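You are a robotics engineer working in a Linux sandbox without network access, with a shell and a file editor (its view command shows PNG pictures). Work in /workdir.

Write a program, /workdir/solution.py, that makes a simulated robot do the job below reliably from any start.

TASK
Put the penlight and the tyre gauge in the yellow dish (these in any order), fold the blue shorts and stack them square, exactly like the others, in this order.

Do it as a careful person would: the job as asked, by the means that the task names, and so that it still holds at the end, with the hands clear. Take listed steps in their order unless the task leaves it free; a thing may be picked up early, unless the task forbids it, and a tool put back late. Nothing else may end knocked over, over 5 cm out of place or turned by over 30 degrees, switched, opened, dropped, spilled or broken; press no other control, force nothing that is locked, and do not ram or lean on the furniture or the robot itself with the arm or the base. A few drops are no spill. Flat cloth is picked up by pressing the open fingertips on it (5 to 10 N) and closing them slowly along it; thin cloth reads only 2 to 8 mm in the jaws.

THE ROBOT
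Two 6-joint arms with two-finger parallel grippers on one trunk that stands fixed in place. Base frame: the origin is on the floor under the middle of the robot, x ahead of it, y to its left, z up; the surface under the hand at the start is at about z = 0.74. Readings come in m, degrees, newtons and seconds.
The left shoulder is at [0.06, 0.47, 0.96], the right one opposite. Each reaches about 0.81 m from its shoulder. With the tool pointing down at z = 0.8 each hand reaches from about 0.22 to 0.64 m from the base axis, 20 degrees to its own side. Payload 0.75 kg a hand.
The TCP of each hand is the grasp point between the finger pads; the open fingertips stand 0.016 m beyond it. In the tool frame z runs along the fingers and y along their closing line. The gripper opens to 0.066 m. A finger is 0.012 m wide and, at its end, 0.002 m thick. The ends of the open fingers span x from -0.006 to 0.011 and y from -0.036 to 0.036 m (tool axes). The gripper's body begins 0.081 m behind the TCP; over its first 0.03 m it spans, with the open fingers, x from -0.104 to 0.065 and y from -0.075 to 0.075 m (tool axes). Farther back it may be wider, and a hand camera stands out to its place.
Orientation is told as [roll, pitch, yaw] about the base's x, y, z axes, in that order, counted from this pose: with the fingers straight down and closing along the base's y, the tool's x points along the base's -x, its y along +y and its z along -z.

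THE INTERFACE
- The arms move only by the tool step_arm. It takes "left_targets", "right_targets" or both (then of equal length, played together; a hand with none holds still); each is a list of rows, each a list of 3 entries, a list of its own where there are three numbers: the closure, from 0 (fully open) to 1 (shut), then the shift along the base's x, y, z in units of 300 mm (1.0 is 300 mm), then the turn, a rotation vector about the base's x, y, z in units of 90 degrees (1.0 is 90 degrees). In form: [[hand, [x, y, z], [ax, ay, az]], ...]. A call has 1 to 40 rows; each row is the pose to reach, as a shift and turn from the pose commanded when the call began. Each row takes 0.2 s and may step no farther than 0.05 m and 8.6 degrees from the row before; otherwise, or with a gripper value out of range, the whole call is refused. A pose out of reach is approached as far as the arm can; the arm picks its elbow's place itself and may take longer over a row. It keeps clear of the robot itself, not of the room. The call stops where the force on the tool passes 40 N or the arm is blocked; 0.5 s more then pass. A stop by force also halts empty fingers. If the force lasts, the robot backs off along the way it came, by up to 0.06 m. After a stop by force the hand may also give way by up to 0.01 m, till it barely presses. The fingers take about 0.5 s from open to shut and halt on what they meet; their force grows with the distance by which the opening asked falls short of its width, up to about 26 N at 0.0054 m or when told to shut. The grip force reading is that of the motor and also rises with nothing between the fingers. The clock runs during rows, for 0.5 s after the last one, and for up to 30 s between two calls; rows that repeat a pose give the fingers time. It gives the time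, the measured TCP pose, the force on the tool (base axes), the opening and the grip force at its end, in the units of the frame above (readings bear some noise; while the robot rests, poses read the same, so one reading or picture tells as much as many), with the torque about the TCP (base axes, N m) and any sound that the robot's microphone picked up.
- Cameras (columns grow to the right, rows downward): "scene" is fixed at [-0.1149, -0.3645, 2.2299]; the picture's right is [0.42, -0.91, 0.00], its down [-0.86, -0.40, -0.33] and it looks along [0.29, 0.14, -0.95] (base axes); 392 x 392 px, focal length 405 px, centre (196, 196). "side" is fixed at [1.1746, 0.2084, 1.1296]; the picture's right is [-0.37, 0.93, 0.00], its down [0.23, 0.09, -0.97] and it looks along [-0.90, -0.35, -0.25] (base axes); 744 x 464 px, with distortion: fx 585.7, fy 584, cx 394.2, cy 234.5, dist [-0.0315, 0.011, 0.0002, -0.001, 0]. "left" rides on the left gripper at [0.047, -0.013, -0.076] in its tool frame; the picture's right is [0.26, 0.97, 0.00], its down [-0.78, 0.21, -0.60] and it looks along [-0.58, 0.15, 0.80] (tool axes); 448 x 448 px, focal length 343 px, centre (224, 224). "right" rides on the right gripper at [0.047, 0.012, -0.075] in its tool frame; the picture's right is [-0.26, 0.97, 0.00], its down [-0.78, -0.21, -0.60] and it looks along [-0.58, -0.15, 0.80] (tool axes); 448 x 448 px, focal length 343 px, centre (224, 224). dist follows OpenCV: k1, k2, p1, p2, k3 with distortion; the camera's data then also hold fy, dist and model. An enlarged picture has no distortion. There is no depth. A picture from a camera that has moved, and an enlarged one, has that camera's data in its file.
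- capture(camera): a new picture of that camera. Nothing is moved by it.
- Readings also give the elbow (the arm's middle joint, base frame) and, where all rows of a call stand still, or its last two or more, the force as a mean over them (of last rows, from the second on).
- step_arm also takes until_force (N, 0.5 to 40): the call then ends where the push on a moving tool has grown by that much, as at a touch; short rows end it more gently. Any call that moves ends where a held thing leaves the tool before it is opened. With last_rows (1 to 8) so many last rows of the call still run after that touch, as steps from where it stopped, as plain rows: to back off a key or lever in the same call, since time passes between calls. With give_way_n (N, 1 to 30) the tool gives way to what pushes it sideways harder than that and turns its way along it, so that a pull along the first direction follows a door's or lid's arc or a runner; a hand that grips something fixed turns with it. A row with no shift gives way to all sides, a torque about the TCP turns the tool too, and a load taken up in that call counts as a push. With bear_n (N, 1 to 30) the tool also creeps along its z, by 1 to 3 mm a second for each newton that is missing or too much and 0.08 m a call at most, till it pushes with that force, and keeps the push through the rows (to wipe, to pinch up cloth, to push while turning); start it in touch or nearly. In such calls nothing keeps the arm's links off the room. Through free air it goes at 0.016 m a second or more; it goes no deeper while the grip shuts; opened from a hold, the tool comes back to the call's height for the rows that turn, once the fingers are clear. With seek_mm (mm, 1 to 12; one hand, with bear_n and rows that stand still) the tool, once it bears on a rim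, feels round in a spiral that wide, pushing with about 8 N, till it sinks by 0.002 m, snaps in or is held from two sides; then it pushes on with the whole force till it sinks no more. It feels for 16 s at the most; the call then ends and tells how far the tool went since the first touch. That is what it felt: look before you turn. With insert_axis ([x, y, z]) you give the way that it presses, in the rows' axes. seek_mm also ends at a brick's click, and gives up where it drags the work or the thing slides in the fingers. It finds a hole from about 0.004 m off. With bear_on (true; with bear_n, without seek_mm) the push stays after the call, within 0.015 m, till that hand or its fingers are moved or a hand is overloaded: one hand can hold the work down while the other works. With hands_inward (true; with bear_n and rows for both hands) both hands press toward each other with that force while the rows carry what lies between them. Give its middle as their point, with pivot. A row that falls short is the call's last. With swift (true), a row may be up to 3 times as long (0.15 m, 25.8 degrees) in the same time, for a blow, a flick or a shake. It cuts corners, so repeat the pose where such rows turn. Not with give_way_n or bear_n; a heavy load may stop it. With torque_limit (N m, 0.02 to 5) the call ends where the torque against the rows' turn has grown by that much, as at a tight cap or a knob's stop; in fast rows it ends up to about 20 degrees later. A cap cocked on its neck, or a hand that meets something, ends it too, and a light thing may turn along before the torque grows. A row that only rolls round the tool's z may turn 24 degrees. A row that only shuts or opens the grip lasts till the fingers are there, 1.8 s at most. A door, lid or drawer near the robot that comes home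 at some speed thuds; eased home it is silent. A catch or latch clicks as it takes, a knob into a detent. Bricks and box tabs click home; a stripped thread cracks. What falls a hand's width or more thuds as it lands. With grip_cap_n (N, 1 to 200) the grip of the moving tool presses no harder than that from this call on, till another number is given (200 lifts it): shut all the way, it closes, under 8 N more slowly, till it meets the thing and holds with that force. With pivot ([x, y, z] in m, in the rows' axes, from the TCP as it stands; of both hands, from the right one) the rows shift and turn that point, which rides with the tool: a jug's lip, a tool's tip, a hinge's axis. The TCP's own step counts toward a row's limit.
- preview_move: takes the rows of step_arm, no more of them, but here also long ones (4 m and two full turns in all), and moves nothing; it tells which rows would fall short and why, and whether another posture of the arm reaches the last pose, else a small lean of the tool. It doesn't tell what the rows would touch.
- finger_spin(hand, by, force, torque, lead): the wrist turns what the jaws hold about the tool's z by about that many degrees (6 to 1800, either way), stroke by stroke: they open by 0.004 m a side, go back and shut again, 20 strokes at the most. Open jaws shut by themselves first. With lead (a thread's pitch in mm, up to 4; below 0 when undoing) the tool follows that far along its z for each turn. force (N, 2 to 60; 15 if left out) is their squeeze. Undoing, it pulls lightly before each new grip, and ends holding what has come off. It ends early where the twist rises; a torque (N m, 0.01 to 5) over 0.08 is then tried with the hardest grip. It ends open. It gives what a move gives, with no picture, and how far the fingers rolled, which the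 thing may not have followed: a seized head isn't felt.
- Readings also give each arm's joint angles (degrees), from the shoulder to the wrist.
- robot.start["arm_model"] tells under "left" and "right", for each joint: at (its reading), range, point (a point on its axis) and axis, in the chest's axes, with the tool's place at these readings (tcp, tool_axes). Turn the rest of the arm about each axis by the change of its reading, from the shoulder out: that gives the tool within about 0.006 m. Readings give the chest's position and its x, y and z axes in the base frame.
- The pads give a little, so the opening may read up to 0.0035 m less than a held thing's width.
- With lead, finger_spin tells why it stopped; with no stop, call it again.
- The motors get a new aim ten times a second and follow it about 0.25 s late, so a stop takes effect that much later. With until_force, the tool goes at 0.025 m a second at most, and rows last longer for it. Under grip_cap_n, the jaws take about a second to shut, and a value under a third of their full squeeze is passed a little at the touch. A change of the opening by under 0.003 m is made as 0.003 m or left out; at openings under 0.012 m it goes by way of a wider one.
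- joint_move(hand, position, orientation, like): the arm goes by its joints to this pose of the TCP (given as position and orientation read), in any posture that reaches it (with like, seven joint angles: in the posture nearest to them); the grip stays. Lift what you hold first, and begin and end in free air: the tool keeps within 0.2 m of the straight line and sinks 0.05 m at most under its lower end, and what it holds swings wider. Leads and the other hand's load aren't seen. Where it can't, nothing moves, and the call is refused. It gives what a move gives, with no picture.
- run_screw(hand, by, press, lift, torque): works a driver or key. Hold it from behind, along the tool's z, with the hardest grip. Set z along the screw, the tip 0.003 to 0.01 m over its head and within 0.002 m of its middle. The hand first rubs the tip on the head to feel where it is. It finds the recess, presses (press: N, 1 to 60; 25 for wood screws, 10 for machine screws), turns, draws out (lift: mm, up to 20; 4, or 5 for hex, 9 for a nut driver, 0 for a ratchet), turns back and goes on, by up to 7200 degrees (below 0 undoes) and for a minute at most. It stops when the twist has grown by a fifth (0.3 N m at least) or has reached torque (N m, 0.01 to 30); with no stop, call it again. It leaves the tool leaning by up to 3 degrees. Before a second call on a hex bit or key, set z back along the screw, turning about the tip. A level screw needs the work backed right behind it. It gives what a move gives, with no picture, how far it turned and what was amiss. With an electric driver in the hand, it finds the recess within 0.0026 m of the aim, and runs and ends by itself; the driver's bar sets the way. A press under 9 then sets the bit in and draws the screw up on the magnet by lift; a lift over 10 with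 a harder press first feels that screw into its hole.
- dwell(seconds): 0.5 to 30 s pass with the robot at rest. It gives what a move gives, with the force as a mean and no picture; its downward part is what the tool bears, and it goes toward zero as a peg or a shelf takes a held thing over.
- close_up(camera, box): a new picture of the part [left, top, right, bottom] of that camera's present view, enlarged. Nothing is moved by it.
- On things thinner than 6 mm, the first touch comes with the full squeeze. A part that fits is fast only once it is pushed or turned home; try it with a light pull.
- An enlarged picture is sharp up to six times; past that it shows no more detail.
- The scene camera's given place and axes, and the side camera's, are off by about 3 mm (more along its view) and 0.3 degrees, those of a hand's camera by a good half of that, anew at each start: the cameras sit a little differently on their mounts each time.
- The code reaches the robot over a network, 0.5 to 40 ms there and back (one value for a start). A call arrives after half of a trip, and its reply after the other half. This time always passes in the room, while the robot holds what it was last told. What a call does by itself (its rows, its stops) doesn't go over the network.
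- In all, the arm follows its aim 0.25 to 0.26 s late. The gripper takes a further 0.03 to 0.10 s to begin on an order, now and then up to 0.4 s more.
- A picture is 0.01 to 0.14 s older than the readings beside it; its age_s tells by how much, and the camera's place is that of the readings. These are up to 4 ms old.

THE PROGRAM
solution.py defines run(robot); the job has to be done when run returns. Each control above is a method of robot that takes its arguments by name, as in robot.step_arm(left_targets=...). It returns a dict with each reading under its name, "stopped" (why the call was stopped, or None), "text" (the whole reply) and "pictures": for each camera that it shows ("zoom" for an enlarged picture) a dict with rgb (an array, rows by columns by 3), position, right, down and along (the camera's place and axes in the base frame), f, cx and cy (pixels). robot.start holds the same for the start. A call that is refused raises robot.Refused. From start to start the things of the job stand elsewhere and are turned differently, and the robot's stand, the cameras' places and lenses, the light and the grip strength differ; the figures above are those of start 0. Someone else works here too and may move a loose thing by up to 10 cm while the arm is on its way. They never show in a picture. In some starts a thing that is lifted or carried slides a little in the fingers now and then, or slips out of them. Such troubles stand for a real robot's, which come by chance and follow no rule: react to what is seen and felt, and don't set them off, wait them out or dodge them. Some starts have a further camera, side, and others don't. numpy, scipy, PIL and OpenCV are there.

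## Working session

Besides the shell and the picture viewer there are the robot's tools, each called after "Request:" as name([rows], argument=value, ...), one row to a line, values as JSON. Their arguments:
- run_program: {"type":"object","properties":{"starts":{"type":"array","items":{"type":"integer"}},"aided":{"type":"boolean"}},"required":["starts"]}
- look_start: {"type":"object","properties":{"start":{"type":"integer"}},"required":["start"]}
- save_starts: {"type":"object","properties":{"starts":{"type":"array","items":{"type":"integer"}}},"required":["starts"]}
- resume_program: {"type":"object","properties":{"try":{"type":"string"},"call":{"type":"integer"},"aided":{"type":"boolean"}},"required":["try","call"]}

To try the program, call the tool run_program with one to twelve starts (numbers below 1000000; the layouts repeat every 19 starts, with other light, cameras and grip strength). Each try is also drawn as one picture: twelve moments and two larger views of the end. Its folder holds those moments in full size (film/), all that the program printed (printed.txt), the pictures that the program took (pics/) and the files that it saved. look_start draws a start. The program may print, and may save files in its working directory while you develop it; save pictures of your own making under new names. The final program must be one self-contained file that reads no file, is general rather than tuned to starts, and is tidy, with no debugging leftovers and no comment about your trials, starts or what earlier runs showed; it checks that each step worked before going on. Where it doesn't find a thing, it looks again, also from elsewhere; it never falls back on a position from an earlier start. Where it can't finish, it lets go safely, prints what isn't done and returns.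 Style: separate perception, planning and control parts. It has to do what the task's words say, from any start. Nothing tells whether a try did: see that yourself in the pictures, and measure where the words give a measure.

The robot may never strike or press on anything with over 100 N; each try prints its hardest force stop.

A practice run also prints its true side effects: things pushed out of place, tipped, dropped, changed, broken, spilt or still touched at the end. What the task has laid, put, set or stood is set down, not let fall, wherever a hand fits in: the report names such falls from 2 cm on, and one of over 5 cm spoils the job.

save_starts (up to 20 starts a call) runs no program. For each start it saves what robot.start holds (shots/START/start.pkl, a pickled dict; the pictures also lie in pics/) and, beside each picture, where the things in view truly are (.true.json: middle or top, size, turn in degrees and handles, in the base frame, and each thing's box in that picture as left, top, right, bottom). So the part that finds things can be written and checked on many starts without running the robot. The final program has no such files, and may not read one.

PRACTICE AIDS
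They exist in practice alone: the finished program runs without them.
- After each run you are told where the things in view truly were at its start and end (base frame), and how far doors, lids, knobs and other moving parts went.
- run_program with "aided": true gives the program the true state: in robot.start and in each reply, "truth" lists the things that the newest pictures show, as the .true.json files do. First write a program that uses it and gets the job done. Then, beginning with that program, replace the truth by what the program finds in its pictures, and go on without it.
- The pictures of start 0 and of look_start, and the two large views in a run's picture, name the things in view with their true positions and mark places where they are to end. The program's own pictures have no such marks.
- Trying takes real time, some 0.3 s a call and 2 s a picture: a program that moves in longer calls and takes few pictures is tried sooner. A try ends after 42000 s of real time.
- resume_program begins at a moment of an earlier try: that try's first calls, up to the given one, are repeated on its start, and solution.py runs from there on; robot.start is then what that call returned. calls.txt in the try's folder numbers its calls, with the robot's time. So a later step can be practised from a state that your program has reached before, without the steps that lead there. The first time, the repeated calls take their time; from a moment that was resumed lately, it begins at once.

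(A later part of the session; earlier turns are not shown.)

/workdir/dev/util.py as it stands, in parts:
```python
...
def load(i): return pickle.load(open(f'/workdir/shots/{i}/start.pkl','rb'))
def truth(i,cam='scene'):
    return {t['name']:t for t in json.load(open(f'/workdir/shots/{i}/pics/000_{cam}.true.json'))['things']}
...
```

```bash
cd /workdir; cat dev/e5.py dev/wrap.py dev/util.py dev/show.py dev/mark.py; for d in runs/008_start*; do echo == $d; grep -iE "weak|pinch|stop" $d/log.txt | head -12; done
```

```text
def main(robot):
    b=B(robot); t=b.cl(); K=dict(step=0.048,ang=8)
    me=IDS[round(b.cam['f'],1)]; order=[12,2,16,15,4,8,9,1,7,10].index(me); b.mode=order%3
    dish=b.T('yellow dish inside')['top']; xe=dish[0]-0.085
    D=b.corner(3,0.015); D[2]=0.747
    yc=float(np.clip((D[1]-0.09+dish[1]+0.1)/2,-0.06,0.04))
    b.go({'left':([D[0],D[1],0.9],tool(80),0.3),'right':([0.3,-0.35,1.0],tool(25))},**K)
    b.pinch({'left':(D,tool(80))})
    b.go({'left':([D[0]-0.03,D[1]-0.05,1.1],tool(0,10,0))},**K)
    for attempt in range(4):
        sh=[0,0,0.05,-0.05][attempt]
        b.mv({'left':[0.52,0.25,1.38]},{'left':[0.56,0.14+sh,1.36]},hold=3,**K); b.cl()
        b.mv({'left':[0.6,0.12+sh,1.24]},{'left':[0.4,0.1-sh,1.02]},**K)
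        b.zoom([0.48,0.05,0.75],0.35); t=b.cl()
        C=b.corner(2,0.012); c=t['own_corners'][2]; v=np.array(t['neck'])-c; v[2]=0
        try:
            b.take({'right':C}); break
        except RuntimeError as e: log(e)
    else: return
    b.mv({'left':[0.45,yc+0.16,1.27],'right':[0.45,yc-0.16,1.27]},**K)
    w=b.taut(0.09)/2; b.shot('side'); b.cl()
    x1=max(xe+0.03,0.28)
    def both(*ps,w=w,y=yc,**k): return b.mv(*[{'left':[x,y+w,z],'right':[x,y-w,z]} for x,z in ps],**K,**k)
    both((0.62,1.23),(0.66,1.16),(0.62,1.05),(x1+0.07,0.82),(x1,0.768))
    b.drop('left','right')
    b.mv({'left':[0.25,0.42,1.0],'right':[0.25,-0.42,1.0]},**K)
    b.zoom([x1+0.22,yc,0.75],0.38); t=b.cl()
    b.tiles([x1+0.22,yc,0.75],0.34,2)
def run(robot):
    import traceback
    try: main(robot)
    except Exception as e:
        log(traceback.format_exc()); print('ERR',repr(e)[:100])
import pickle,json,numpy as np,cv2
from PIL import Image
def load(i): return pickle.load(open(f'/workdir/shots/{i}/start.pkl','rb'))
def truth(i,cam='scene'):
    return {t['name']:t for t in json.load(open(f'/workdir/shots/{i}/pics/000_{cam}.true.json'))['things']}
def project(p,P):
    d=np.asarray(P,float)-np.asarray(p['position'])
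    z=d@np.asarray(p['along']); x=d@np.asarray(p['right'])/z; y=d@np.asarray(p['down'])/z
    if p.get('dist') is not None:
        k1,k2,p1,p2,k3=p['dist']; r=x*x+y*y; k=1+k1*r+k2*r*r+k3*r**3
        x,y=x*k+2*p1*x*y+p2*(r+2*x*x),y*k+p1*(r+2*y*y)+2*p2*x*y
    return np.stack([p['cx']+p['f']*x,p['cy']+p.get('fy',p['f'])*y],-1)
def ortho(p,x0=0.1,x1=1.1,y0=-1.0,y1=0.8,res=0.004,z=0.74):
    xs=np.arange(x1,x0,-res);ys=np.arange(y1,y0,-res)
    X,Y=np.meshgrid(xs,ys,indexing='ij')
    uv=project(p,np.stack([X,Y,np.full_like(X,z)],-1)).astype(np.float32)-0.5
    return cv2.remap(p['rgb'],uv[...,0],uv[...,1],cv2.INTER_CUBIC)
def grid(ims,n):
    H=max(i.shape[0] for i in ims);W=max(i.shape[1] for i in ims)
    ims=[np.pad(i,((0,H-i.shape[0]),(0,W-i.shape[1]),(0,0))) for i in ims]
    while len(ims)%n: ims.append(ims[0]*0)
    return np.vstack([np.hstack(ims[r*n:r*n+n]) for r in range(len(ims)//n)])
def save(im,name): Image.fromarray(im).save(f'/workdir/view/{name}.png')
def pic(path):
    p=json.load(open(path[:-4]+'.json')); p={k:(np.array(v) if isinstance(v,list) else v) for k,v in p.items()}
    p['rgb']=np.array(Image.open(path).convert('RGB')); return p
def back(p,uv,z):
    uv=np.asarray(uv,float); d=p['along']+((uv[...,0:1]-p['cx'])/p['f'])*p['right']+((uv[...,1:2]-p['cy'])/p['f'])*p['down']
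    return p['position']+d*((z-p['position'][2])/d[...,2:3])
import sys,glob,os
from util import *
run=sys.argv[1]
if run=='last': run=os.path.basename(sorted(glob.glob('/workdir/runs/*'))[-1])[:3]
ds=[d for r in run.split(',') for d in sorted(glob.glob(f'/workdir/runs/{r}' if 'start' in r else f'/workdir/runs/{r}*'))]
n=int(sys.argv[3]) if len(sys.argv)>3 else 4
S=int(sys.argv[4]) if len(sys.argv)>4 else 392
pat=sys.argv[5] if len(sys.argv)>5 else 'pics/*'
ims=[]
for d in ds:
    fs=[f for f in sorted(glob.glob(d+f'/{pat}.png')) if not os.path.basename(f).startswith(('000','film'))]
    if len(sys.argv)>2 and sys.argv[2]!='all':
        a=sys.argv[2]
        fs=eval('fs['+a+']') if ':' in a else [fs[int(k)] for k in a.split(',') if -len(fs)<=int(k)<len(fs)]
    for f in fs:
        i=np.array(Image.open(f).convert('RGB')); k=S/max(i.shape[:2]); i=cv2.resize(i,None,fx=k,fy=k,interpolation=cv2.INTER_AREA if k<1 else cv2.INTER_CUBIC)
        i=np.clip(i*(245/max(np.percentile(i,98),120)),0,255).astype(np.uint8)
        cv2.putText(i,os.path.basename(d).replace('start','')+' '+os.path.basename(f)[:-4],(3,14),0,0.5,(255,0,0),1); ims.append(i)
save(grid(ims,n),'a'); print(len(ims))
import sys,glob,re,ast
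from util import *
run,k,idx=sys.argv[1],int(sys.argv[2]),int(sys.argv[3])
ims=[]
for d in sorted(glob.glob(f'/workdir/runs/{run}*')):
    L=[l for l in open(d+'/log.txt') if 'cloth' in l]
    fs=[f for f in sorted(glob.glob(d+'/pics/*zoom.png'))]
    if len(L)<=k or len(fs)<=idx: continue
    oc=ast.literal_eval(L[k][9:L[k].index(' neck')]); nk=ast.literal_eval(L[k][L[k].index('neck')+5:L[k].index(' open')])
    p=pic(fs[idx]); im=np.clip(p['rgb']*(245/np.percentile(p['rgb'],98)),0,255).astype(np.uint8)
    for n,P in zip('ABCDN',oc+[nk]):
        u,v=project(p,P).astype(int); cv2.circle(im,(u,v),2,(255,0,0),-1); cv2.putText(im,f'{n}{int((P[2]-.74)*1000)}',(u+3,v-3),0,0.4,(255,255,0),1)
    cv2.putText(im,d.split('start')[1],(3,14),0,0.5,(255,0,0),1); ims.append(im)
save(grid(ims,int(sys.argv[4]) if len(sys.argv)>4 else 5),'a')
== runs/008_start1
[12.0 rt143] WEAK cap200 | l [0.487 0.585 0.769] e[ -5  -1 -14] F[ 4  2 -1] o0.0041 g9.8
[13.1 rt162] WEAK again | l [0.487 0.585 0.769] e[ -5  -1 -14] F[ 3  2 -1] o0.0033 g33.1
== runs/008_start12
[27.2 rt277] WEAK cap200 | r [0.39  0.015 0.762] e[ -4  -9 -18] F[ 4  6 -2] o0.0 g0.0
[28.5 rt286] WEAK again | r [0.39  0.014 0.762] e[ -4 -10 -18] F[ 4  4 -2] o0.0 g25.2
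== runs/008_start15
== runs/008_start16
    >> stops so far: 1, the hardest at 40 N
    >> stopped in row 2 (right hand): the force on the tool passed its limit at 40 N (the readings are from after the stop) (hand on the 
    >> stops so far: 1, the hardest at 40 N
    >> stops so far: 1, the hardest at 40 N
    >> stops so far: 1, the hardest at 40 N
    >> stops so far: 1, the hardest at 40 N
    >> stops so far: 1, the hardest at 40 N
    >> stops so far: 1, the hardest at 40 N
    >> stops so far: 1, the hardest at 40 N
    >> stops so far: 1, the hardest at 40 N
    >> stops so far: 1, the hardest at 40 N
    >> stops so far: 1, the hardest at 40 N
== runs/008_start2
== runs/008_start4
    >> stops so far: 1, the hardest at 41 N
    >> stopped in row 5 (right hand): the force on the tool passed its limit at 41 N (the readings are from after the stop) (hand on the 
    >> stops so far: 1, the hardest at 41 N
    >> stops so far: 1, the hardest at 41 N
    >> stops so far: 1, the hardest at 41 N
    >> stops so far: 1, the hardest at 41 N
    >> stops so far: 1, the hardest at 41 N
    >> stops so far: 1, the hardest at 41 N
    >> stops so far: 1, the hardest at 41 N
    >> stops so far: 1, the hardest at 41 N
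== runs/008_start7
[24.7 rt267] WEAK cap200 | r [0.385 0.064 0.757] e[ -8   0 -22] F[ 3  4 -2] o0.0 g0.6
[26.8 rt288] WEAK again | r [0.385 0.063 0.757] e[ -8   0 -22] F[1 2 1] o0.0 g13.7
== runs/008_start9
```

```bash
cd /workdir/dev; for s in 12 2 15 1; do echo == $s; grep -vE "stops so far" ../runs/008_start$s/log.txt | cut -c1-150 | head -42; done; python3 mark.py 008 2 0 4
```

```text
== 12
   cloth [[0.535, 0.359, 0.745], [0.663, 0.337, 0.745], [0.686, 0.439, 0.75], [0.548, 0.498, 0.746]] neck [0.634, 0.402, 0.745] open 0.18 top 0.859
[3.3 rt2] go | l [0.546 0.482 0.898] e[-3 -1 -2] F[-6  0 -1] o0.0451 g0.1 | r [ 0.302 -0.351  1.009] e[ 2 -1  9] F[3 2 0] o0.0661 g0.2
[4.4 rt4] over | l [0.55  0.482 0.807] e[ 1 -1  4] F[2 0 1] o0.0451 g0.0
[5.5 rt22] press | l [0.551 0.482 0.765] e[ 2 -1 11] F[-2 -1 11] o0.0448 g0.1
[7.5 rt66] shut cap | l [0.554 0.483 0.765] e[ 5 -1 11] F[ 2 -1 14] o0.0084 g20.4
[8.9 rt93] raise | l [0.545 0.483 0.773] e[ -5   0 -10] F[4 0 1] o0.005 g19.4
[11.7 rt130] go | l [0.523 0.434 1.081] e[  4   1 -19] F[-1  1 -4] o0.0034 g32.6
[15.0 rt165] go | l [0.566 0.138 1.348] e[  6  -2 -12] F[-6  4 -7] o0.0034 g32.9
   cloth [[0.535, 0.359, 0.745], [0.663, 0.337, 0.745], [0.686, 0.439, 0.75], [0.548, 0.498, 0.746]] neck [0.634, 0.402, 0.745] open 0.18 top 0.859
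[18.0 rt197] go | l [0.402 0.099 1.022] e[ 2 -1  2] F[-2  1 -2] o0.0034 g32.7
   cloth [[0.665, 0.148, 0.755], [0.553, 0.163, 0.741], [0.389, 0.014, 0.908], [0.425, 0.071, 0.972]] neck [0.383, 0.059, 0.902] open 0.19 top 1.012
[20.4 rt221] go | r [0.394 0.017 0.88 ] e[ 0 -6  7] F[-4 -7  0] o0.0465 g0.1
[21.3 rt230] over | r [0.395 0.02  0.813] e[ 0 -4 13] F[1 1 1] o0.0465 g0.1
[22.4 rt241] press | r [0.394 0.022 0.759] e[ 0 -5 11] F[1 0 2] o0.0465 g0.0
[23.2 rt246] deeper | r [0.394 0.022 0.755] e[ 0 -5 18] F[ -8 -14  14] o0.0465 g0.2
[25.3 rt263] shut cap | r [0.405 0.017 0.754] e[ 12 -10  17] F[ 2 -5 15] o0.0003 g2.3
[26.5 rt273] raise | r [0.391 0.015 0.762] e[ -4  -9 -18] F[ 4  6 -3] o0.0 g0.1
[27.2 rt277] WEAK cap200 | r [0.39  0.015 0.762] e[ -4  -9 -18] F[ 4  6 -2] o0.0 g0.0
[28.5 rt286] WEAK again | r [0.39  0.014 0.762] e[ -4 -10 -18] F[ 4  4 -2] o0.0 g25.2
[31.3 rt309] go | l [0.457 0.164 1.245] e[  7  -8 -25] F[ 1 -1 -4] o0.0034 g33.1 | r [ 0.45  -0.148  1.279] e[0 1 9] F[-3 -3 -5] o0.0 g26.2
   span 0.313 pull -1.2
[32.0 rt314] taut | l [0.459 0.178 1.252] e[  8  -9 -17] F[ 4 -4  5] o0.0034 g33.0 | r [ 0.459 -0.156  1.266] e[ 9  7 -5] F[5 5 7] o0.0 g25.4
   span 0.334 pull 4.4
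[32.8 rt321] taut | l [0.46  0.194 1.252] e[  9  -7 -15] F[ 5 -3  4] o0.0034 g33.3 | r [ 0.458 -0.172  1.267] e[ 9  6 -5] F[5 4 6] o0.0 g25.6
   span 0.367 pull 3.6
[33.5 rt327] taut | l [0.46  0.21  1.251] e[  9  -7 -16] F[ 5 -4  2] o0.0034 g32.8 | r [ 0.459 -0.187  1.268] e[ 9  7 -5] F[5 3 6] o0.0 g25.7
   cloth [[0.557, 0.226, 0.791], [0.446, 0.222, 0.799], [0.524, 0.126, 1.147], [0.509, 0.179, 1.216]] neck [0.496, 0.15, 1.141] open 0.11 top 1.246
[38.2 rt369] go | l [0.282 0.209 0.776] e[ 2 -1  8] F[2 0 4] o0.0034 g32.7 | r [ 0.282 -0.188  0.779] e[ 2 -1 11] F[1 0 2] o0.0 g25.9
[40.9 rt388] drop | l [0.275 0.217 0.849] e[-5  7 -9] F[-1  1 -2] o0.0459 g0.0 | r [ 0.277 -0.193  0.857] e[-4 -6 -1] F[ 0 -1 -4] o0.0465 g0.0
[42.6 rt390] go | l [0.248 0.418 0.998] e[-2 -2 -2] F[ 0  0 -2] o0.0459 g0.1 | r [ 0.25  -0.418  1.006] e[0 2 6] F[ 1  0 -2] o0.0465 g0.1
   cloth [[0.707, 0.206, 0.752], [0.605, 0.235, 0.741], [0.259, 0.125, 0.742], [0.302, 0.172, 0.764]] neck [0.336, 0.139, 0.751] open 0.28 top 0.81
== 2
   cloth [[0.632, 0.37, 0.745], [0.762, 0.375, 0.745], [0.764, 0.48, 0.75], [0.617, 0.51, 0.746]] neck [0.72, 0.434, 0.745] open 0.18 top 0.859
[3.3 rt2] go | l [0.621 0.496 0.898] e[ 0  0 -2] F[-4 -1  0] o0.0451 g0.1 | r [ 0.303 -0.351  1.008] e[ 3 -1  8] F[3 2 0] o0.066 g0.1
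[4.4 rt3] over | l [0.62  0.496 0.806] e[-1  0  3] F[0 1 1] o0.0451 g0.1
[5.5 rt14] press | l [0.625 0.496 0.764] e[ 3  1 12] F[-4  0 13] o0.0453 g0.7
[7.2 rt46] shut one | l [0.628 0.495 0.764] e[ 6  0 12] F[ 3  0 11] o0.0067 g19.8
[8.2 rt63] raise | l [0.618 0.494 0.766] e[ -3  -1 -17] F[8 1 2] o0.0062 g18.8
[10.9 rt104] go | l [0.592 0.449 1.09 ] e[  1   3 -10] F[-6  1 -6] o0.0039 g11.4
[14.2 rt138] go | l [0.569 0.139 1.354] e[ 9 -1 -6] F[-4  1 -5] o0.0039 g11.0
   cloth [[0.632, 0.37, 0.745], [0.762, 0.375, 0.745], [0.764, 0.48, 0.75], [0.617, 0.51, 0.746]] neck [0.72, 0.434, 0.745] open 0.18 top 0.859
[17.1 rt167] go | l [0.403 0.101 1.023] e[3 1 3] F[ 0  0 -2] o0.0039 g11.1
   cloth [[0.589, 0.251, 0.75], [0.61, 0.132, 0.742], [0.388, 0.044, 0.886], [0.419, 0.077, 0.989]] neck [0.449, 0.078, 0.899] open 0.25 top 1.017
[19.8 rt196] go | r [0.397 0.046 0.88 ] e[ 5 -4  7] F[-3 -2  0] o0.0462 g0.1
[20.9 rt209] over | r [0.396 0.049 0.81 ] e[ 2 -3 10] F[-1 -2  2] o0.0462 g0.1
[22.0 rt222] press | r [0.393 0.052 0.759] e[ 1 -2 13] F[ 0 -2 13] o0.0462 g0.0
[23.3 rt236] shut one | r [0.401 0.047 0.758] e[ 9 -7 12] F[ 1 -5  7] o0.0 g24.2
[24.2 rt245] raise | r [0.39  0.043 0.759] e[ -3  -9 -20] F[ 4  4 -3] o0.0 g24.4
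[27.2 rt272] go | l [0.461 0.192 1.25 ] e[ 11  -8 -20] F[ 3 -2  0] o0.0039 g10.4 | r [ 0.452 -0.117  1.275] e[2 3 5] F[-3 -3 -5] o0.0 g24.0
   span 0.31 pull -0.6
[27.9 rt277] taut | l [0.462 0.206 1.249] e[ 12  -9 -19] F[ 5 -3  3] o0.0039 g10.8 | r [ 0.459 -0.125  1.261] e[ 10  10 -11] F[5 4 5] o0.0 g24.2
   span 0.331 pull 3.7
[28.6 rt283] taut | l [0.464 0.222 1.249] e[ 13  -8 -19] F[ 4 -2  2] o0.0039 g11.1 | r [ 0.457 -0.141  1.262] e[ 8  9 -9] F[4 4 5] o0.0 g24.0
   span 0.363 pull 3.0
[29.3 rt289] taut | l [0.463 0.238 1.25 ] e[ 12  -7 -17] F[ 5 -2  2] o0.0039 g10.8 | r [ 0.457 -0.157  1.264] e[ 8  8 -8] F[4 3 5] o0.0 g24.5
   cloth [[0.531, 0.304, 0.796], [0.475, 0.216, 0.795], [0.436, 0.172, 1.123], [0.485, 0.207, 1.224]] neck [0.506, 0.192, 1.119] open 0.1 top 1.257
[33.7 rt331] go | l [0.365 0.242 0.767] e[ 0  4 -1] F[ 6 -1  5] o0.0041 g11.9 | r [ 0.366 -0.164  0.768] e[ 1 -7  0] F[ 2  2 -1] o0.0 g24.3
[35.4 rt349] drop | l [0.36  0.242 0.845] e[ -5   5 -13] F[ 0  0 -3] o0.0458 g0.2 | r [ 0.362 -0.165  0.85 ] e[-3 -8 -8] F[ 0  0 -2] o0.0458 g0.0
[37.3 rt351] go | l [0.252 0.418 0.999] e[ 2 -2 -1] F[ 2  0 -2] o0.0458 g0.1 | r [ 0.254 -0.42   1.009] e[4 0 9] F[2 0 1] o0.0458 g0.0
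   cloth [[0.723, 0.29, 0.753], [0.712, 0.217, 0.741], [0.446, 0.148, 0.746], [0.379, 0.221, 0.761]] neck [0.477, 0.194, 0.777] open 0.3 top 0.831
== 15
   cloth [[0.583, 0.414, 0.745], [0.713, 0.424, 0.745], [0.711, 0.529, 0.75], [0.563, 0.553, 0.746]] neck [0.669, 0.481, 0.745] open 0.18 top 0.859
[3.2 rt2] go | l [0.564 0.537 0.898] e[-4 -2 -2] F[-2 -1  0] o0.045 g0.1 | r [ 0.299 -0.353  1.006] e[-1 -3  6] F[4 2 1] o0.0659 g0.0
[4.4 rt5] over | l [0.566 0.538 0.808] e[-1 -1  5] F[0 0 0] o0.045 g0.1
[5.5 rt23] press | l [0.569 0.539 0.765] e[ 1  0 11] F[-6  0 12] o0.0446 g0.0
[7.2 rt54] shut cap | l [0.573 0.538 0.765] e[ 4 -2 12] F[ 0 -1 12] o0.0072 g21.5
[8.1 rt71] raise | l [0.562 0.537 0.768] e[ -5  -2 -15] F[4 1 0] o0.0038 g15.9
[10.8 rt112] go | l [0.543 0.488 1.076] e[  5   0 -24] F[-1  0 -5] o0.0032 g30.2
[14.1 rt143] go | l [0.567 0.136 1.349] e[  7  -4 -11] F[-3  2 -5] o0.003 g30.1
   cloth [[0.583, 0.414, 0.745], [0.713, 0.424, 0.745], [0.711, 0.529, 0.75], [0.563, 0.553, 0.746]] neck [0.669, 0.481, 0.745] open 0.18 top 0.859
[17.1 rt177] go | l [0.405 0.1   1.022] e[5 0 2] F[1 0 0] o0.003 g29.8
   cloth [[0.59, 0.249, 0.744], [0.567, 0.138, 0.742], [0.391, 0.05, 0.897], [0.433, 0.091, 0.989]] neck [0.463, 0.086, 0.89] open 0.23 top 1.015
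[19.6 rt208] go | r [0.391 0.048 0.876] e[0 0 0] F[-4 -8 -1] o0.0461 g0.0
    >> right hand out of reach, approached as far as the arm can: row 10 (row 10: the arm would meet the other arm; short by 0.003 m and 
[20.5 rt219] over | r [0.399 0.059 0.805] e[3 2 6] F[1 1 1] o0.0461 g0.1
[21.6 rt233] press | r [0.396 0.057 0.755] e[3 0 9] F[ 0  0 14] o0.0458 g0.2
[23.7 rt257] shut cap | r [0.402 0.053 0.753] e[ 9 -4  7] F[ 3 -2  9] o0.0 g24.1
[24.6 rt267] raise | r [0.393 0.048 0.754] e[ -3  -9 -26] F[-1 -2 -1] o0.0 g23.0
[27.4 rt293] go | l [0.458 0.193 1.256] e[  8  -7 -14] F[ 0  1 -4] o0.003 g30.1 | r [ 0.452 -0.114  1.269] e[ 2  6 -1] F[-5 -4 -7] o0.0 g23.3
   span 0.307 pull -2.4
[28.2 rt299] taut | l [0.462 0.206 1.254] e[ 12  -9 -15] F[ 6 -4  4] o0.003 g29.5 | r [ 0.46  -0.123  1.256] e[ 11  12 -15] F[6 5 6] o0.0 g23.9
   span 0.329 pull 4.2
[28.9 rt305] taut | l [0.462 0.223 1.254] e[ 12  -7 -15] F[ 5 -4  4] o0.003 g29.9 | r [ 0.461 -0.139  1.258] e[ 11  11 -13] F[5 4 6] o0.0 g23.8
   span 0.362 pull 4.1
[29.6 rt310] taut | l [0.462 0.238 1.253] e[ 12  -7 -16] F[ 5 -3  3] o0.003 g30.0 | r [ 0.46  -0.155  1.26 ] e[ 11  10 -11] F[5 3 6] o0.0 g23.2
   cloth [[0.53, 0.311, 0.799], [0.446, 0.201, 0.794], [0.458, 0.16, 1.143], [0.5, 0.218, 1.221]] neck [0.529, 0.202, 1.111] open 0.11 top 1.255
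[34.3 rt356] go | l [0.317 0.236 0.768] e[2 0 0] F[ 4 -2  6] o0.0034 g29.8 | r [ 0.317 -0.155  0.771] e[2 1 3] F[1 2 1] o0.0 g23.4
[36.5 rt378] drop | l [0.311 0.241 0.848] e[ -4   5 -10] F[-1  0 -2] o0.0458 g0.1 | r [ 0.312 -0.159  0.847] e[ -3  -3 -11] F[-1 -2 -2] o0.0466 g0.0
[38.5 rt379] go | l [0.248 0.418 0.997] e[-2 -2 -3] F[ 0  0 -2] o0.0458 g0.1 | r [ 0.252 -0.415  1.005] e[2 5 5] F[2 1 0] o0.0466 g0.1
   cloth [[0.721, 0.33, 0.745], [0.686, 0.2, 0.743], [0.389, 0.156, 0.745], [0.339, 0.225, 0.778]] neck [0.425, 0.195, 0.793] open 0.34 top 0.812
== 1
   cloth [[0.5, 0.46, 0.745], [0.63, 0.462, 0.745], [0.635, 0.566, 0.75], [0.488, 0.6, 0.746]] neck [0.59, 0.521, 0.745] open 0.18 top 0.859
[2.5 rt2] go | l [0.487 0.583 0.898] e[-5 -2 -2] F[-2  0  1] o0.0459 g0.0 | r [ 0.303 -0.345  1.008] e[3 5 8] F[2 1 1] o0.0659 g0.0
[3.6 rt5] over | l [0.491 0.585 0.807] e[-1 -1  4] F[1 0 2] o0.0459 g0.0
[4.7 rt21] press | l [0.495 0.587 0.765] e[ 3  0 10] F[-2 -1 11] o0.0459 g0.0
[10.2 rt112] shut one | l [0.496 0.587 0.765] e[4 1 9] F[ 0  0 11] o0.0044 g11.2
[11.3 rt130] raise | l [0.487 0.585 0.768] e[ -5  -1 -15] F[ 3  1 -2] o0.0041 g10.0
[12.0 rt143] WEAK cap200 | l [0.487 0.585 0.769] e[ -5  -1 -14] F[ 4  2 -1] o0.0041 g9.8
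[13.1 rt162] WEAK again | l [0.487 0.585 0.769] e[ -5  -1 -14] F[ 3  2 -1] o0.0033 g33.1
[15.8 rt198] go | l [0.465 0.538 1.079] e[  3   3 -21] F[ 1  0 -3] o0.0033 g33.0
[19.3 rt232] go | l [0.568 0.139 1.349] e[  8  -1 -11] F[-5  4 -7] o0.003 g33.0
   cloth [[0.5, 0.46, 0.745], [0.63, 0.462, 0.745], [0.635, 0.566, 0.75], [0.488, 0.6, 0.746]] neck [0.59, 0.521, 0.745] open 0.18 top 0.859
[22.2 rt257] go | l [0.406 0.102 1.021] e[6 2 1] F[ 0 -1 -2] o0.003 g33.1
   cloth [[0.612, 0.256, 0.746], [0.579, 0.117, 0.741], [0.378, 0.057, 0.892], [0.428, 0.084, 0.988]] neck [0.448, 0.071, 0.902] open 0.21 top 1.013
[24.8 rt278] go | r [0.387 0.043 0.881] e[0 0 0] F[ -2 -13  -1] o0.0459 g0.0
    >> right hand out of reach, approached as far as the arm can: row 10 (row 10: the arm would meet the other arm; short by 0.007 m and 
[25.7 rt288] over | r [0.38  0.066 0.8  ] e[-4  3  0] F[-3 -9  2] o0.0459 g0.0
[26.8 rt301] press | r [0.382 0.069 0.757] e[-5  8 11] F[ -7 -12  13] o0.0459 g0.0
[27.9 rt312] shut one | r [0.396 0.062 0.756] e[ 9  1 10] F[ -1 -11  11] o0.0 g28.1
[28.8 rt322] raise | r [0.379 0.064 0.756] e[ -6   1 -24] F[ 1  0 -2] o0.0 g27.7
[31.6 rt348] go | l [0.457 0.191 1.251] e[  7  -9 -19] F[-1  0 -5] o0.003 g32.9 | r [ 0.443 -0.102  1.267] e[-7 18 -3] F[-4 -5 -5] o0.0 g22.8
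   span 0.293 pull -2.6
[32.3 rt353] taut | l [0.462 0.209 1.25 ] e[ 11  -6 -19] F[ 6 -3  3] o0.003 g33.2 | r [ 0.451 -0.113  1.257] e[  2  22 -14] F[5 5 6] o0.0 g23.3
   span 0.322 pull 4.0
[33.0 rt358] taut | l [0.462 0.223 1.25 ] e[ 11  -7 -19] F[ 6 -2  4] o0.003 g32.9 | r [ 0.45  -0.13   1.259] e[  1  20 -12] F[5 4 5] o0.0 g23.0
   span 0.353 pull 3.0
[33.7 rt364] taut | l [0.463 0.238 1.251] e[ 11  -7 -18] F[ 4 -3  3] o0.003 g33.2 | r [ 0.45  -0.145  1.26 ] e[  1  20 -12] F[4 4 5] o0.0 g23.4
   cloth [[0.472, 0.214, 0.777], [0.432, 0.084, 0.814], [0.474, 0.165, 1.125], [0.502, 0.223, 1.219]] neck [0.541, 0.208, 1.117] open 0.14 top 1.253
[38.4 rt391] go | l [0.283 0.232 0.772] e[3 0 4] F[2 0 5] o0.003 g32.9 | r [ 0.274 -0.139  0.774] e[-6 12  6] F[1 2 0] o0.0 g22.9
[40.7 rt407] drop | l [0.275 0.237 0.846] e[ -5   6 -12] F[ 0  0 -1] o0.0459 g0.0 | r [ 0.269 -0.148  0.847] e[-11   4 -11] F[ 0 -1 -2] o0.0462 g0.0
[42.7 rt408] go | l [0.247 0.417 0.998] e[-3 -3 -2] F[ 0  0 -2] o0.0459 g0.0 | r [ 0.243 -0.404  1.002] e[-7 16  2] F[ 2  1 -1] o0.0462 g0.1
   cloth [[0.692, 0.275, 0.742], [0.624, 0.158, 0.746], [0.354, 0.143, 0.742], [0.304, 0.212, 0.762]] neck [0.403, 0.19, 0.771] open 0.32 top 0.804
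```

View /workdir/view/a.png

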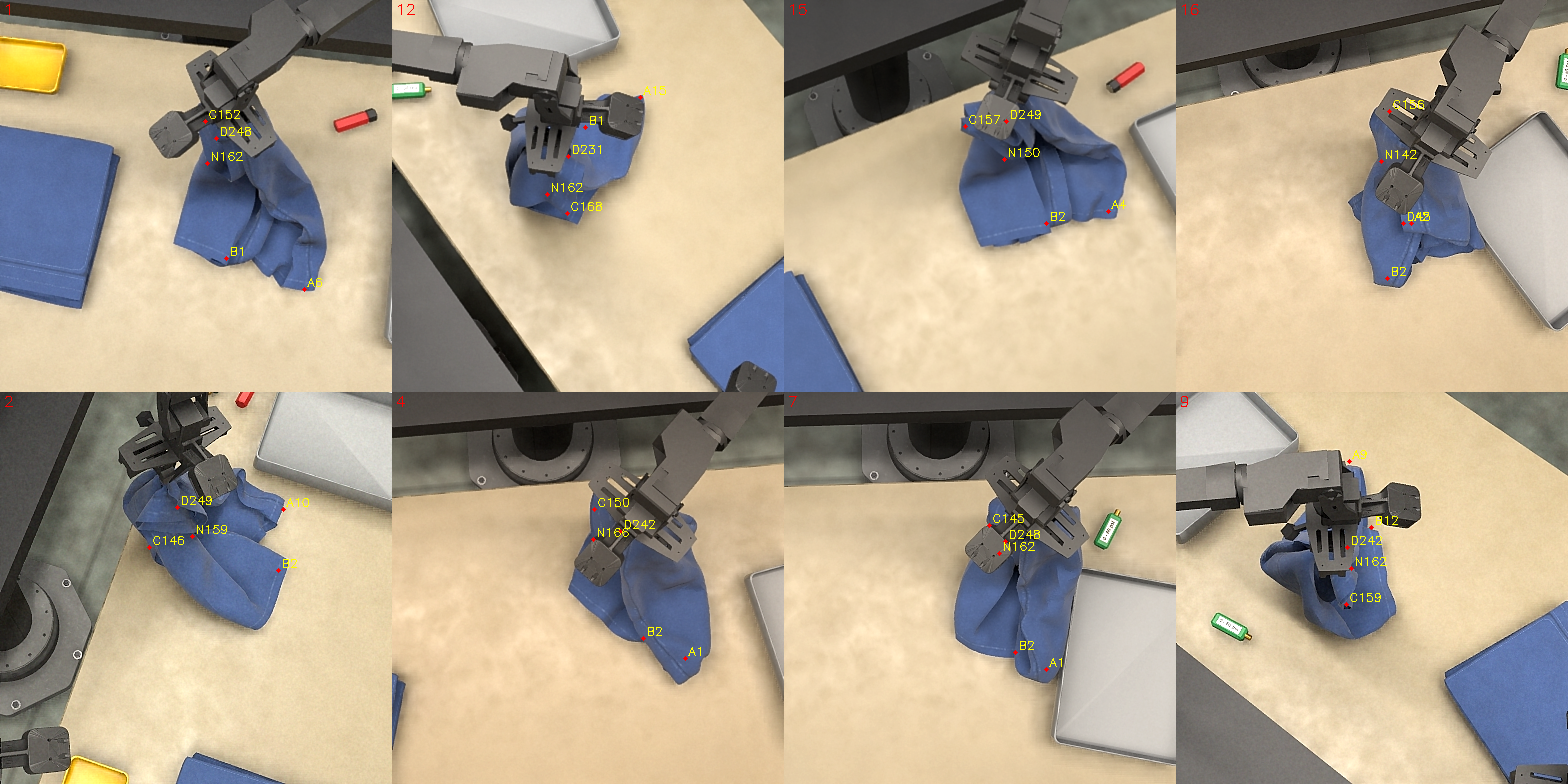

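```bash
cd /workdir/dev
cat e4.py; python3 mark.py 007 2 0 5; cp ../view/a.png ../view/b.png; python3 - <<E
from util import *
for k,v in truth(1).items(): print(k,{a:b for a,b in v.items() if a not in('name',)})
print('start tray dish pile')
for i in range(19):
    t={**truth(i,'side'),**truth(i)}
    o=[]
    for k,v in t.items():
        if 'tray' in k and 'inside' not in k or 'dish' in k and 'inside' not in k or 'pile' in k or 'folded' in k: o.append((k[:9],v.get('middle') or v.get('top') or v.get('centre'),v.get('turn_deg',v.get('turn'))))
    print(i,o)
E
```

```text
def run(robot):
    b=B(robot); t=b.cl(); K=dict(step=0.048,ang=8)
    dish=b.T('yellow dish inside')['top']; xe=dish[0]-0.085
    D=b.corner(3); D[2]=0.747
    yc=float(np.clip((D[1]-0.09+dish[1]+0.1)/2,-0.1,0.08))
    b.go({'left':([D[0],D[1],0.9],tool(0),0.4),'right':([0.3,-0.35,1.0],tool(25))})
    b.pinch({'left':(D,nat('left',D+[0,0,0.02]))})
    b.mv({'left':[D[0],D[1]-0.03,1.1]},{'left':[0.5,0.25,1.4]},{'left':[0.45,0.02,1.38]},hold=3,**K); 
    b.zoom([0.45,0.05,0.9],0.4); b.cl()
    b.mv({'left':[0.44,0.04,1.27]},{'left':[0.42,0.3,1.03]},**K)
    b.zoom([0.45,0.1,0.75],0.4); b.cl()
    b.take({'right':b.corner(1)})
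    b.mv({'left':[0.48,yc+0.29,1.2],'right':[0.48,yc-0.29,1.2]},**K)
    w=b.taut()/2; b.shot('side'); b.cl()
    b.mv({'left':[0.56,yc+w,1.15],'right':[0.56,yc-w,1.15]},{'left':[0.3,yc+w,0.9],'right':[0.3,yc-w,0.9]},{'left':[0.25,yc+w,0.86],'right':[0.25,yc-w,0.86]},**K)
    b.zoom([0.45,yc,0.75],0.42); b.cl()
    b.drop('left'); b.shot('scene')
    b.take({'left':b.corner(0)})
    b.mv({'left':[0.48,yc+0.28,1.2],'right':[0.48,yc-0.28,1.2]},**K)
    w=b.taut(0.18)/2; b.shot('side'); b.cl()
    b.mv({'left':[0.56,yc+w,1.1],'right':[0.56,yc-w,1.1]},{'left':[0.3,yc+w,0.86],'right':[0.3,yc-w,0.86]},{'left':[0.25,yc+w,0.84],'right':[0.25,yc-w,0.84]},**K)
    b.zoom([0.45,yc,0.75],0.42); b.cl()
    b.drop('left','right'); b.shot('scene')
    c=sorted([b.corner(2),b.corner(3)],key=lambda p:p[1])
    b.take({'left':c[1],'right':c[0]})
    b.mv({'left':[0.45,yc+0.15,1.28],'right':[0.45,yc-0.15,1.28]},**K)
    w=b.taut()/2; b.shot('side'); b.cl()
    x1=max(xe+0.03,0.28)
    b.mv({'left':[0.58,yc+w,1.22],'right':[0.58,yc-w,1.22]},{'left':[0.6,yc+w,1.12],'right':[0.6,yc-w,1.12]},{'left':[x1+0.05,yc+w,0.83],'right':[x1+0.05,yc-w,0.83]},{'left':[x1,yc+w,0.77],'right':[x1,yc-w,0.77]},**K)
    b.drop('left','right')
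    b.mv({'left':[0.25,0.45,1.05],'right':[0.25,-0.45,1.05]},**K)
    b.zoom([0.5,yc,0.75],0.38); b.cl()
penlight {'centre': [0.301, 0.319, 0.751], 'size': [0.08, 0.025, 0.022], 'yaw': 115.0, 'tilt': 0, 'foot_top_z': [0.74, 0.762], 'box': [243, 215, 265, 227]}
yellow dish inside {'top': [0.27, -0.32, 0.744], 'size': [0.134, 0.084], 'yaw': -90.0}
tyre gauge {'centre': [0.29, 0.574, 0.749], 'size': [0.077, 0.026, 0.018], 'yaw': 156.0, 'tilt': 0, 'foot_top_z': [0.74, 0.758], 'box': [313, 217, 326, 236]}
blue shorts {'centre': [0.513, 0.505, 0.777], 'corners': [[0.41, 0.565, 0.745], [0.434, 0.416, 0.777], [0.66, 0.459, 0.746], [0.641, 0.579, 0.747]], 'top_z': 0.859, 'own_corners': [[0.5, 0.46, 0.745], [0.63, 0.462, 0.745], [0.635, 0.566, 0.75], [0.488, 0.6, 0.746]], 'lies_open': 0.18, 'neck': [0.59, 0.521, 0.745], 'box': [273, 250, 333, 325]}
grey laundry tray {'centre': [0.534, 0.51, 0.762], 'size': [0.3, 0.23, 0.045], 'yaw': -3.0, 'tilt': 0, 'foot_top_z': [0.74, 0.785], 'box': [267, 241, 340, 341]}
yellow dish {'centre': [0.27, -0.32, 0.752], 'size': [0.15, 0.1, 0.025], 'yaw': -90.0, 'tilt': 0, 'foot_top_z': [0.74, 0.765], 'box': [74, 180, 116, 209]}
folded blue shorts {'centre': [0.525, -0.272, 0.748], 'size': [0.317, 0.278, 0.016], 'yaw': -95.0, 'tilt': 0, 'foot_top_z': [0.737, 0.758], 'box': [57, 237, 141, 311]}
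start tray dish pile
0 [('grey laun', [0.542, 0.109, 0.762], None)]
1 [('grey laun', [0.534, 0.51, 0.762], None), ('yellow di', [0.27, -0.32, 0.752], None), ('folded bl', [0.525, -0.272, 0.748], None)]
2 [('grey laun', [0.665, 0.421, 0.762], None)]
3 [('grey laun', [0.509, 0.257, 0.762], None)]
4 []
5 [('grey laun', [0.489, 0.472, 0.762], None), ('folded bl', [0.504, -0.313, 0.764], None)]
6 [('grey laun', [0.485, 0.27, 0.762], None)]
7 [('grey laun', [0.621, 0.298, 0.762], None)]
8 []
9 [('grey laun', [0.497, 0.476, 0.762], None)]
10 [('grey laun', [0.579, 0.371, 0.762], None)]
11 [('grey laun', [0.516, 0.306, 0.762], None)]
12 [('grey laun', [0.577, 0.402, 0.762], None)]
13 []
14 [('grey laun', [0.498, 0.209, 0.762], None)]
15 [('grey laun', [0.614, 0.466, 0.762], None)]
16 [('grey laun', [0.566, 0.334, 0.762], None)]
17 [('grey laun', [0.56, 0.226, 0.762], None)]
18 [('grey laun', [0.469, 0.269, 0.762], None)]
```

View /workdir/view/b.png

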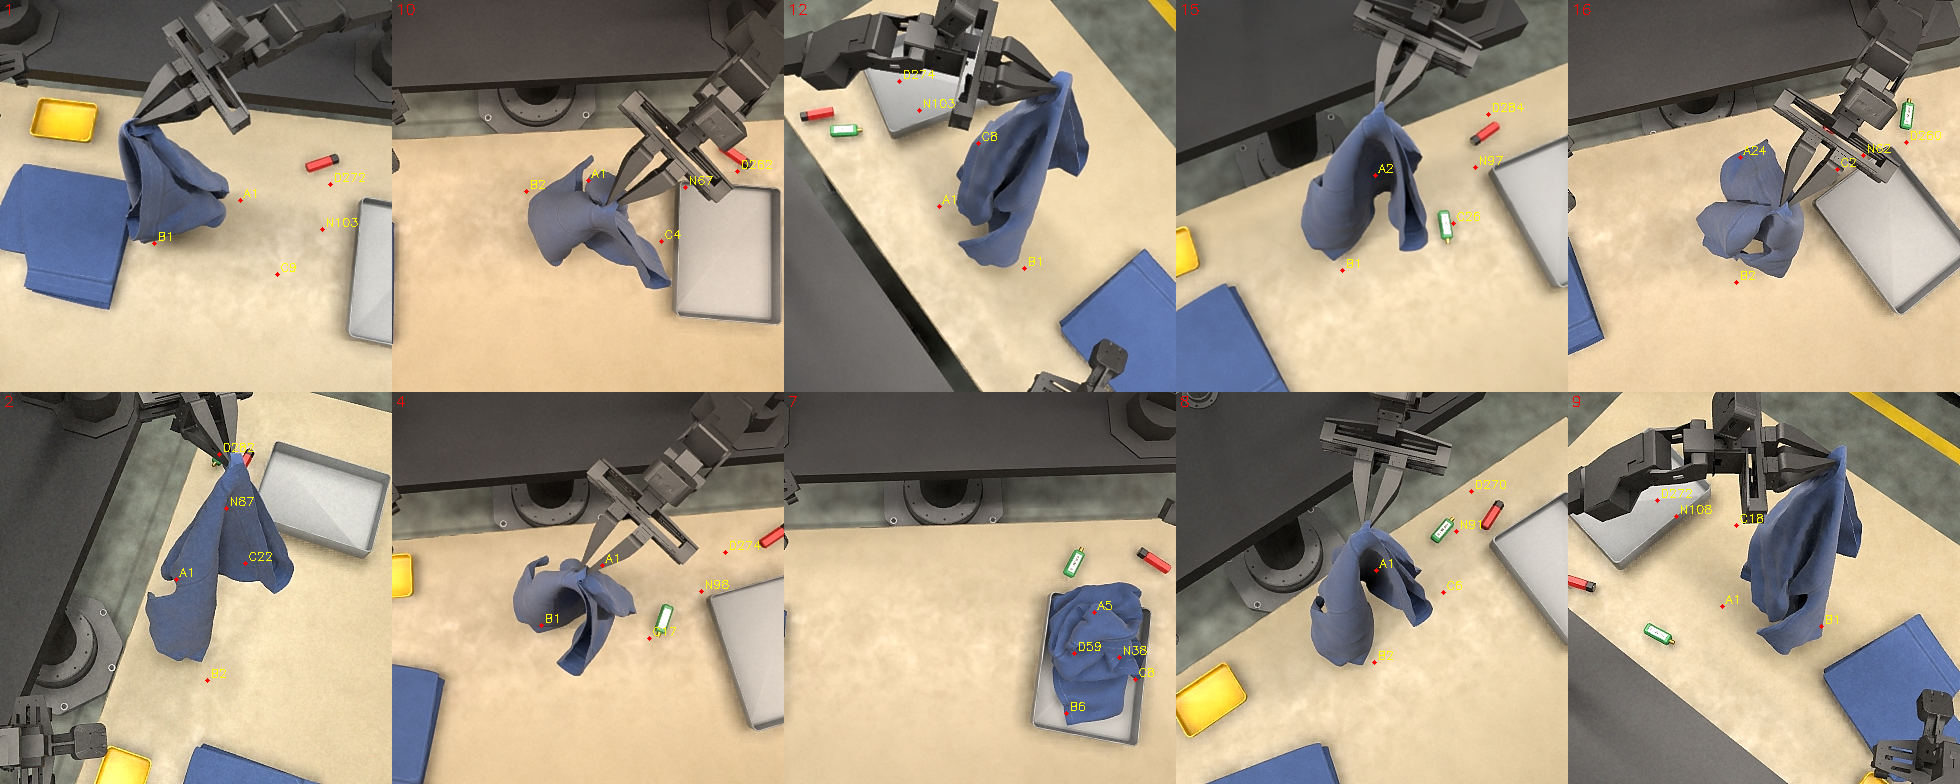

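```bash
cd /workdir/dev; python3 mark.py 007 2 1 5; python3 - <<E
import json,glob
for i in range(19):
    T={}
    for c in ('scene','side','left','right'):
        try:
            for t in json.load(open(f'/workdir/shots/{i}/pics/000_{c}.true.json'))['things']: T[(t['name'],t.get('centre',[0,0,0])[2]>0.755)]=t
        except Exception as e: pass
    o=''
    for n in ('grey laundry tray','yellow dish','folded blue shorts'):
        t=next((v for k,v in T.items() if k[0]==n),None)
        o+=f" | {n[:4]} {t['centre'][:2]} {t['yaw']}" if t else ' | -'
    print(i,o)
E
```

```text
0  | grey [0.542, 0.109] -1.0 | - | -
1  | grey [0.534, 0.51] -3.0 | yell [0.27, -0.32] -90.0 | fold [0.534, -0.274] -92.0
2  | grey [0.665, 0.421] -2.0 | - | -
3  | grey [0.509, 0.257] 10.0 | - | -
4  | - | - | -
5  | grey [0.489, 0.472] 1.0 | - | fold [0.504, -0.313] -65.0
6  | grey [0.485, 0.27] 1.0 | - | -
7  | grey [0.621, 0.298] -12.0 | - | -
8  | - | - | -
9  | grey [0.497, 0.476] -9.0 | - | -
10  | grey [0.579, 0.371] -7.0 | - | -
11  | grey [0.516, 0.306] -9.0 | - | -
12  | grey [0.577, 0.402] -14.0 | - | -
13  | - | - | -
14  | grey [0.498, 0.209] 19.0 | - | -
15  | grey [0.614, 0.466] 1.0 | - | -
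16  | grey [0.566, 0.334] 23.0 | - | -
17  | grey [0.56, 0.226] 2.0 | - | -
18  | grey [0.469, 0.269] -6.0 | - | -
```

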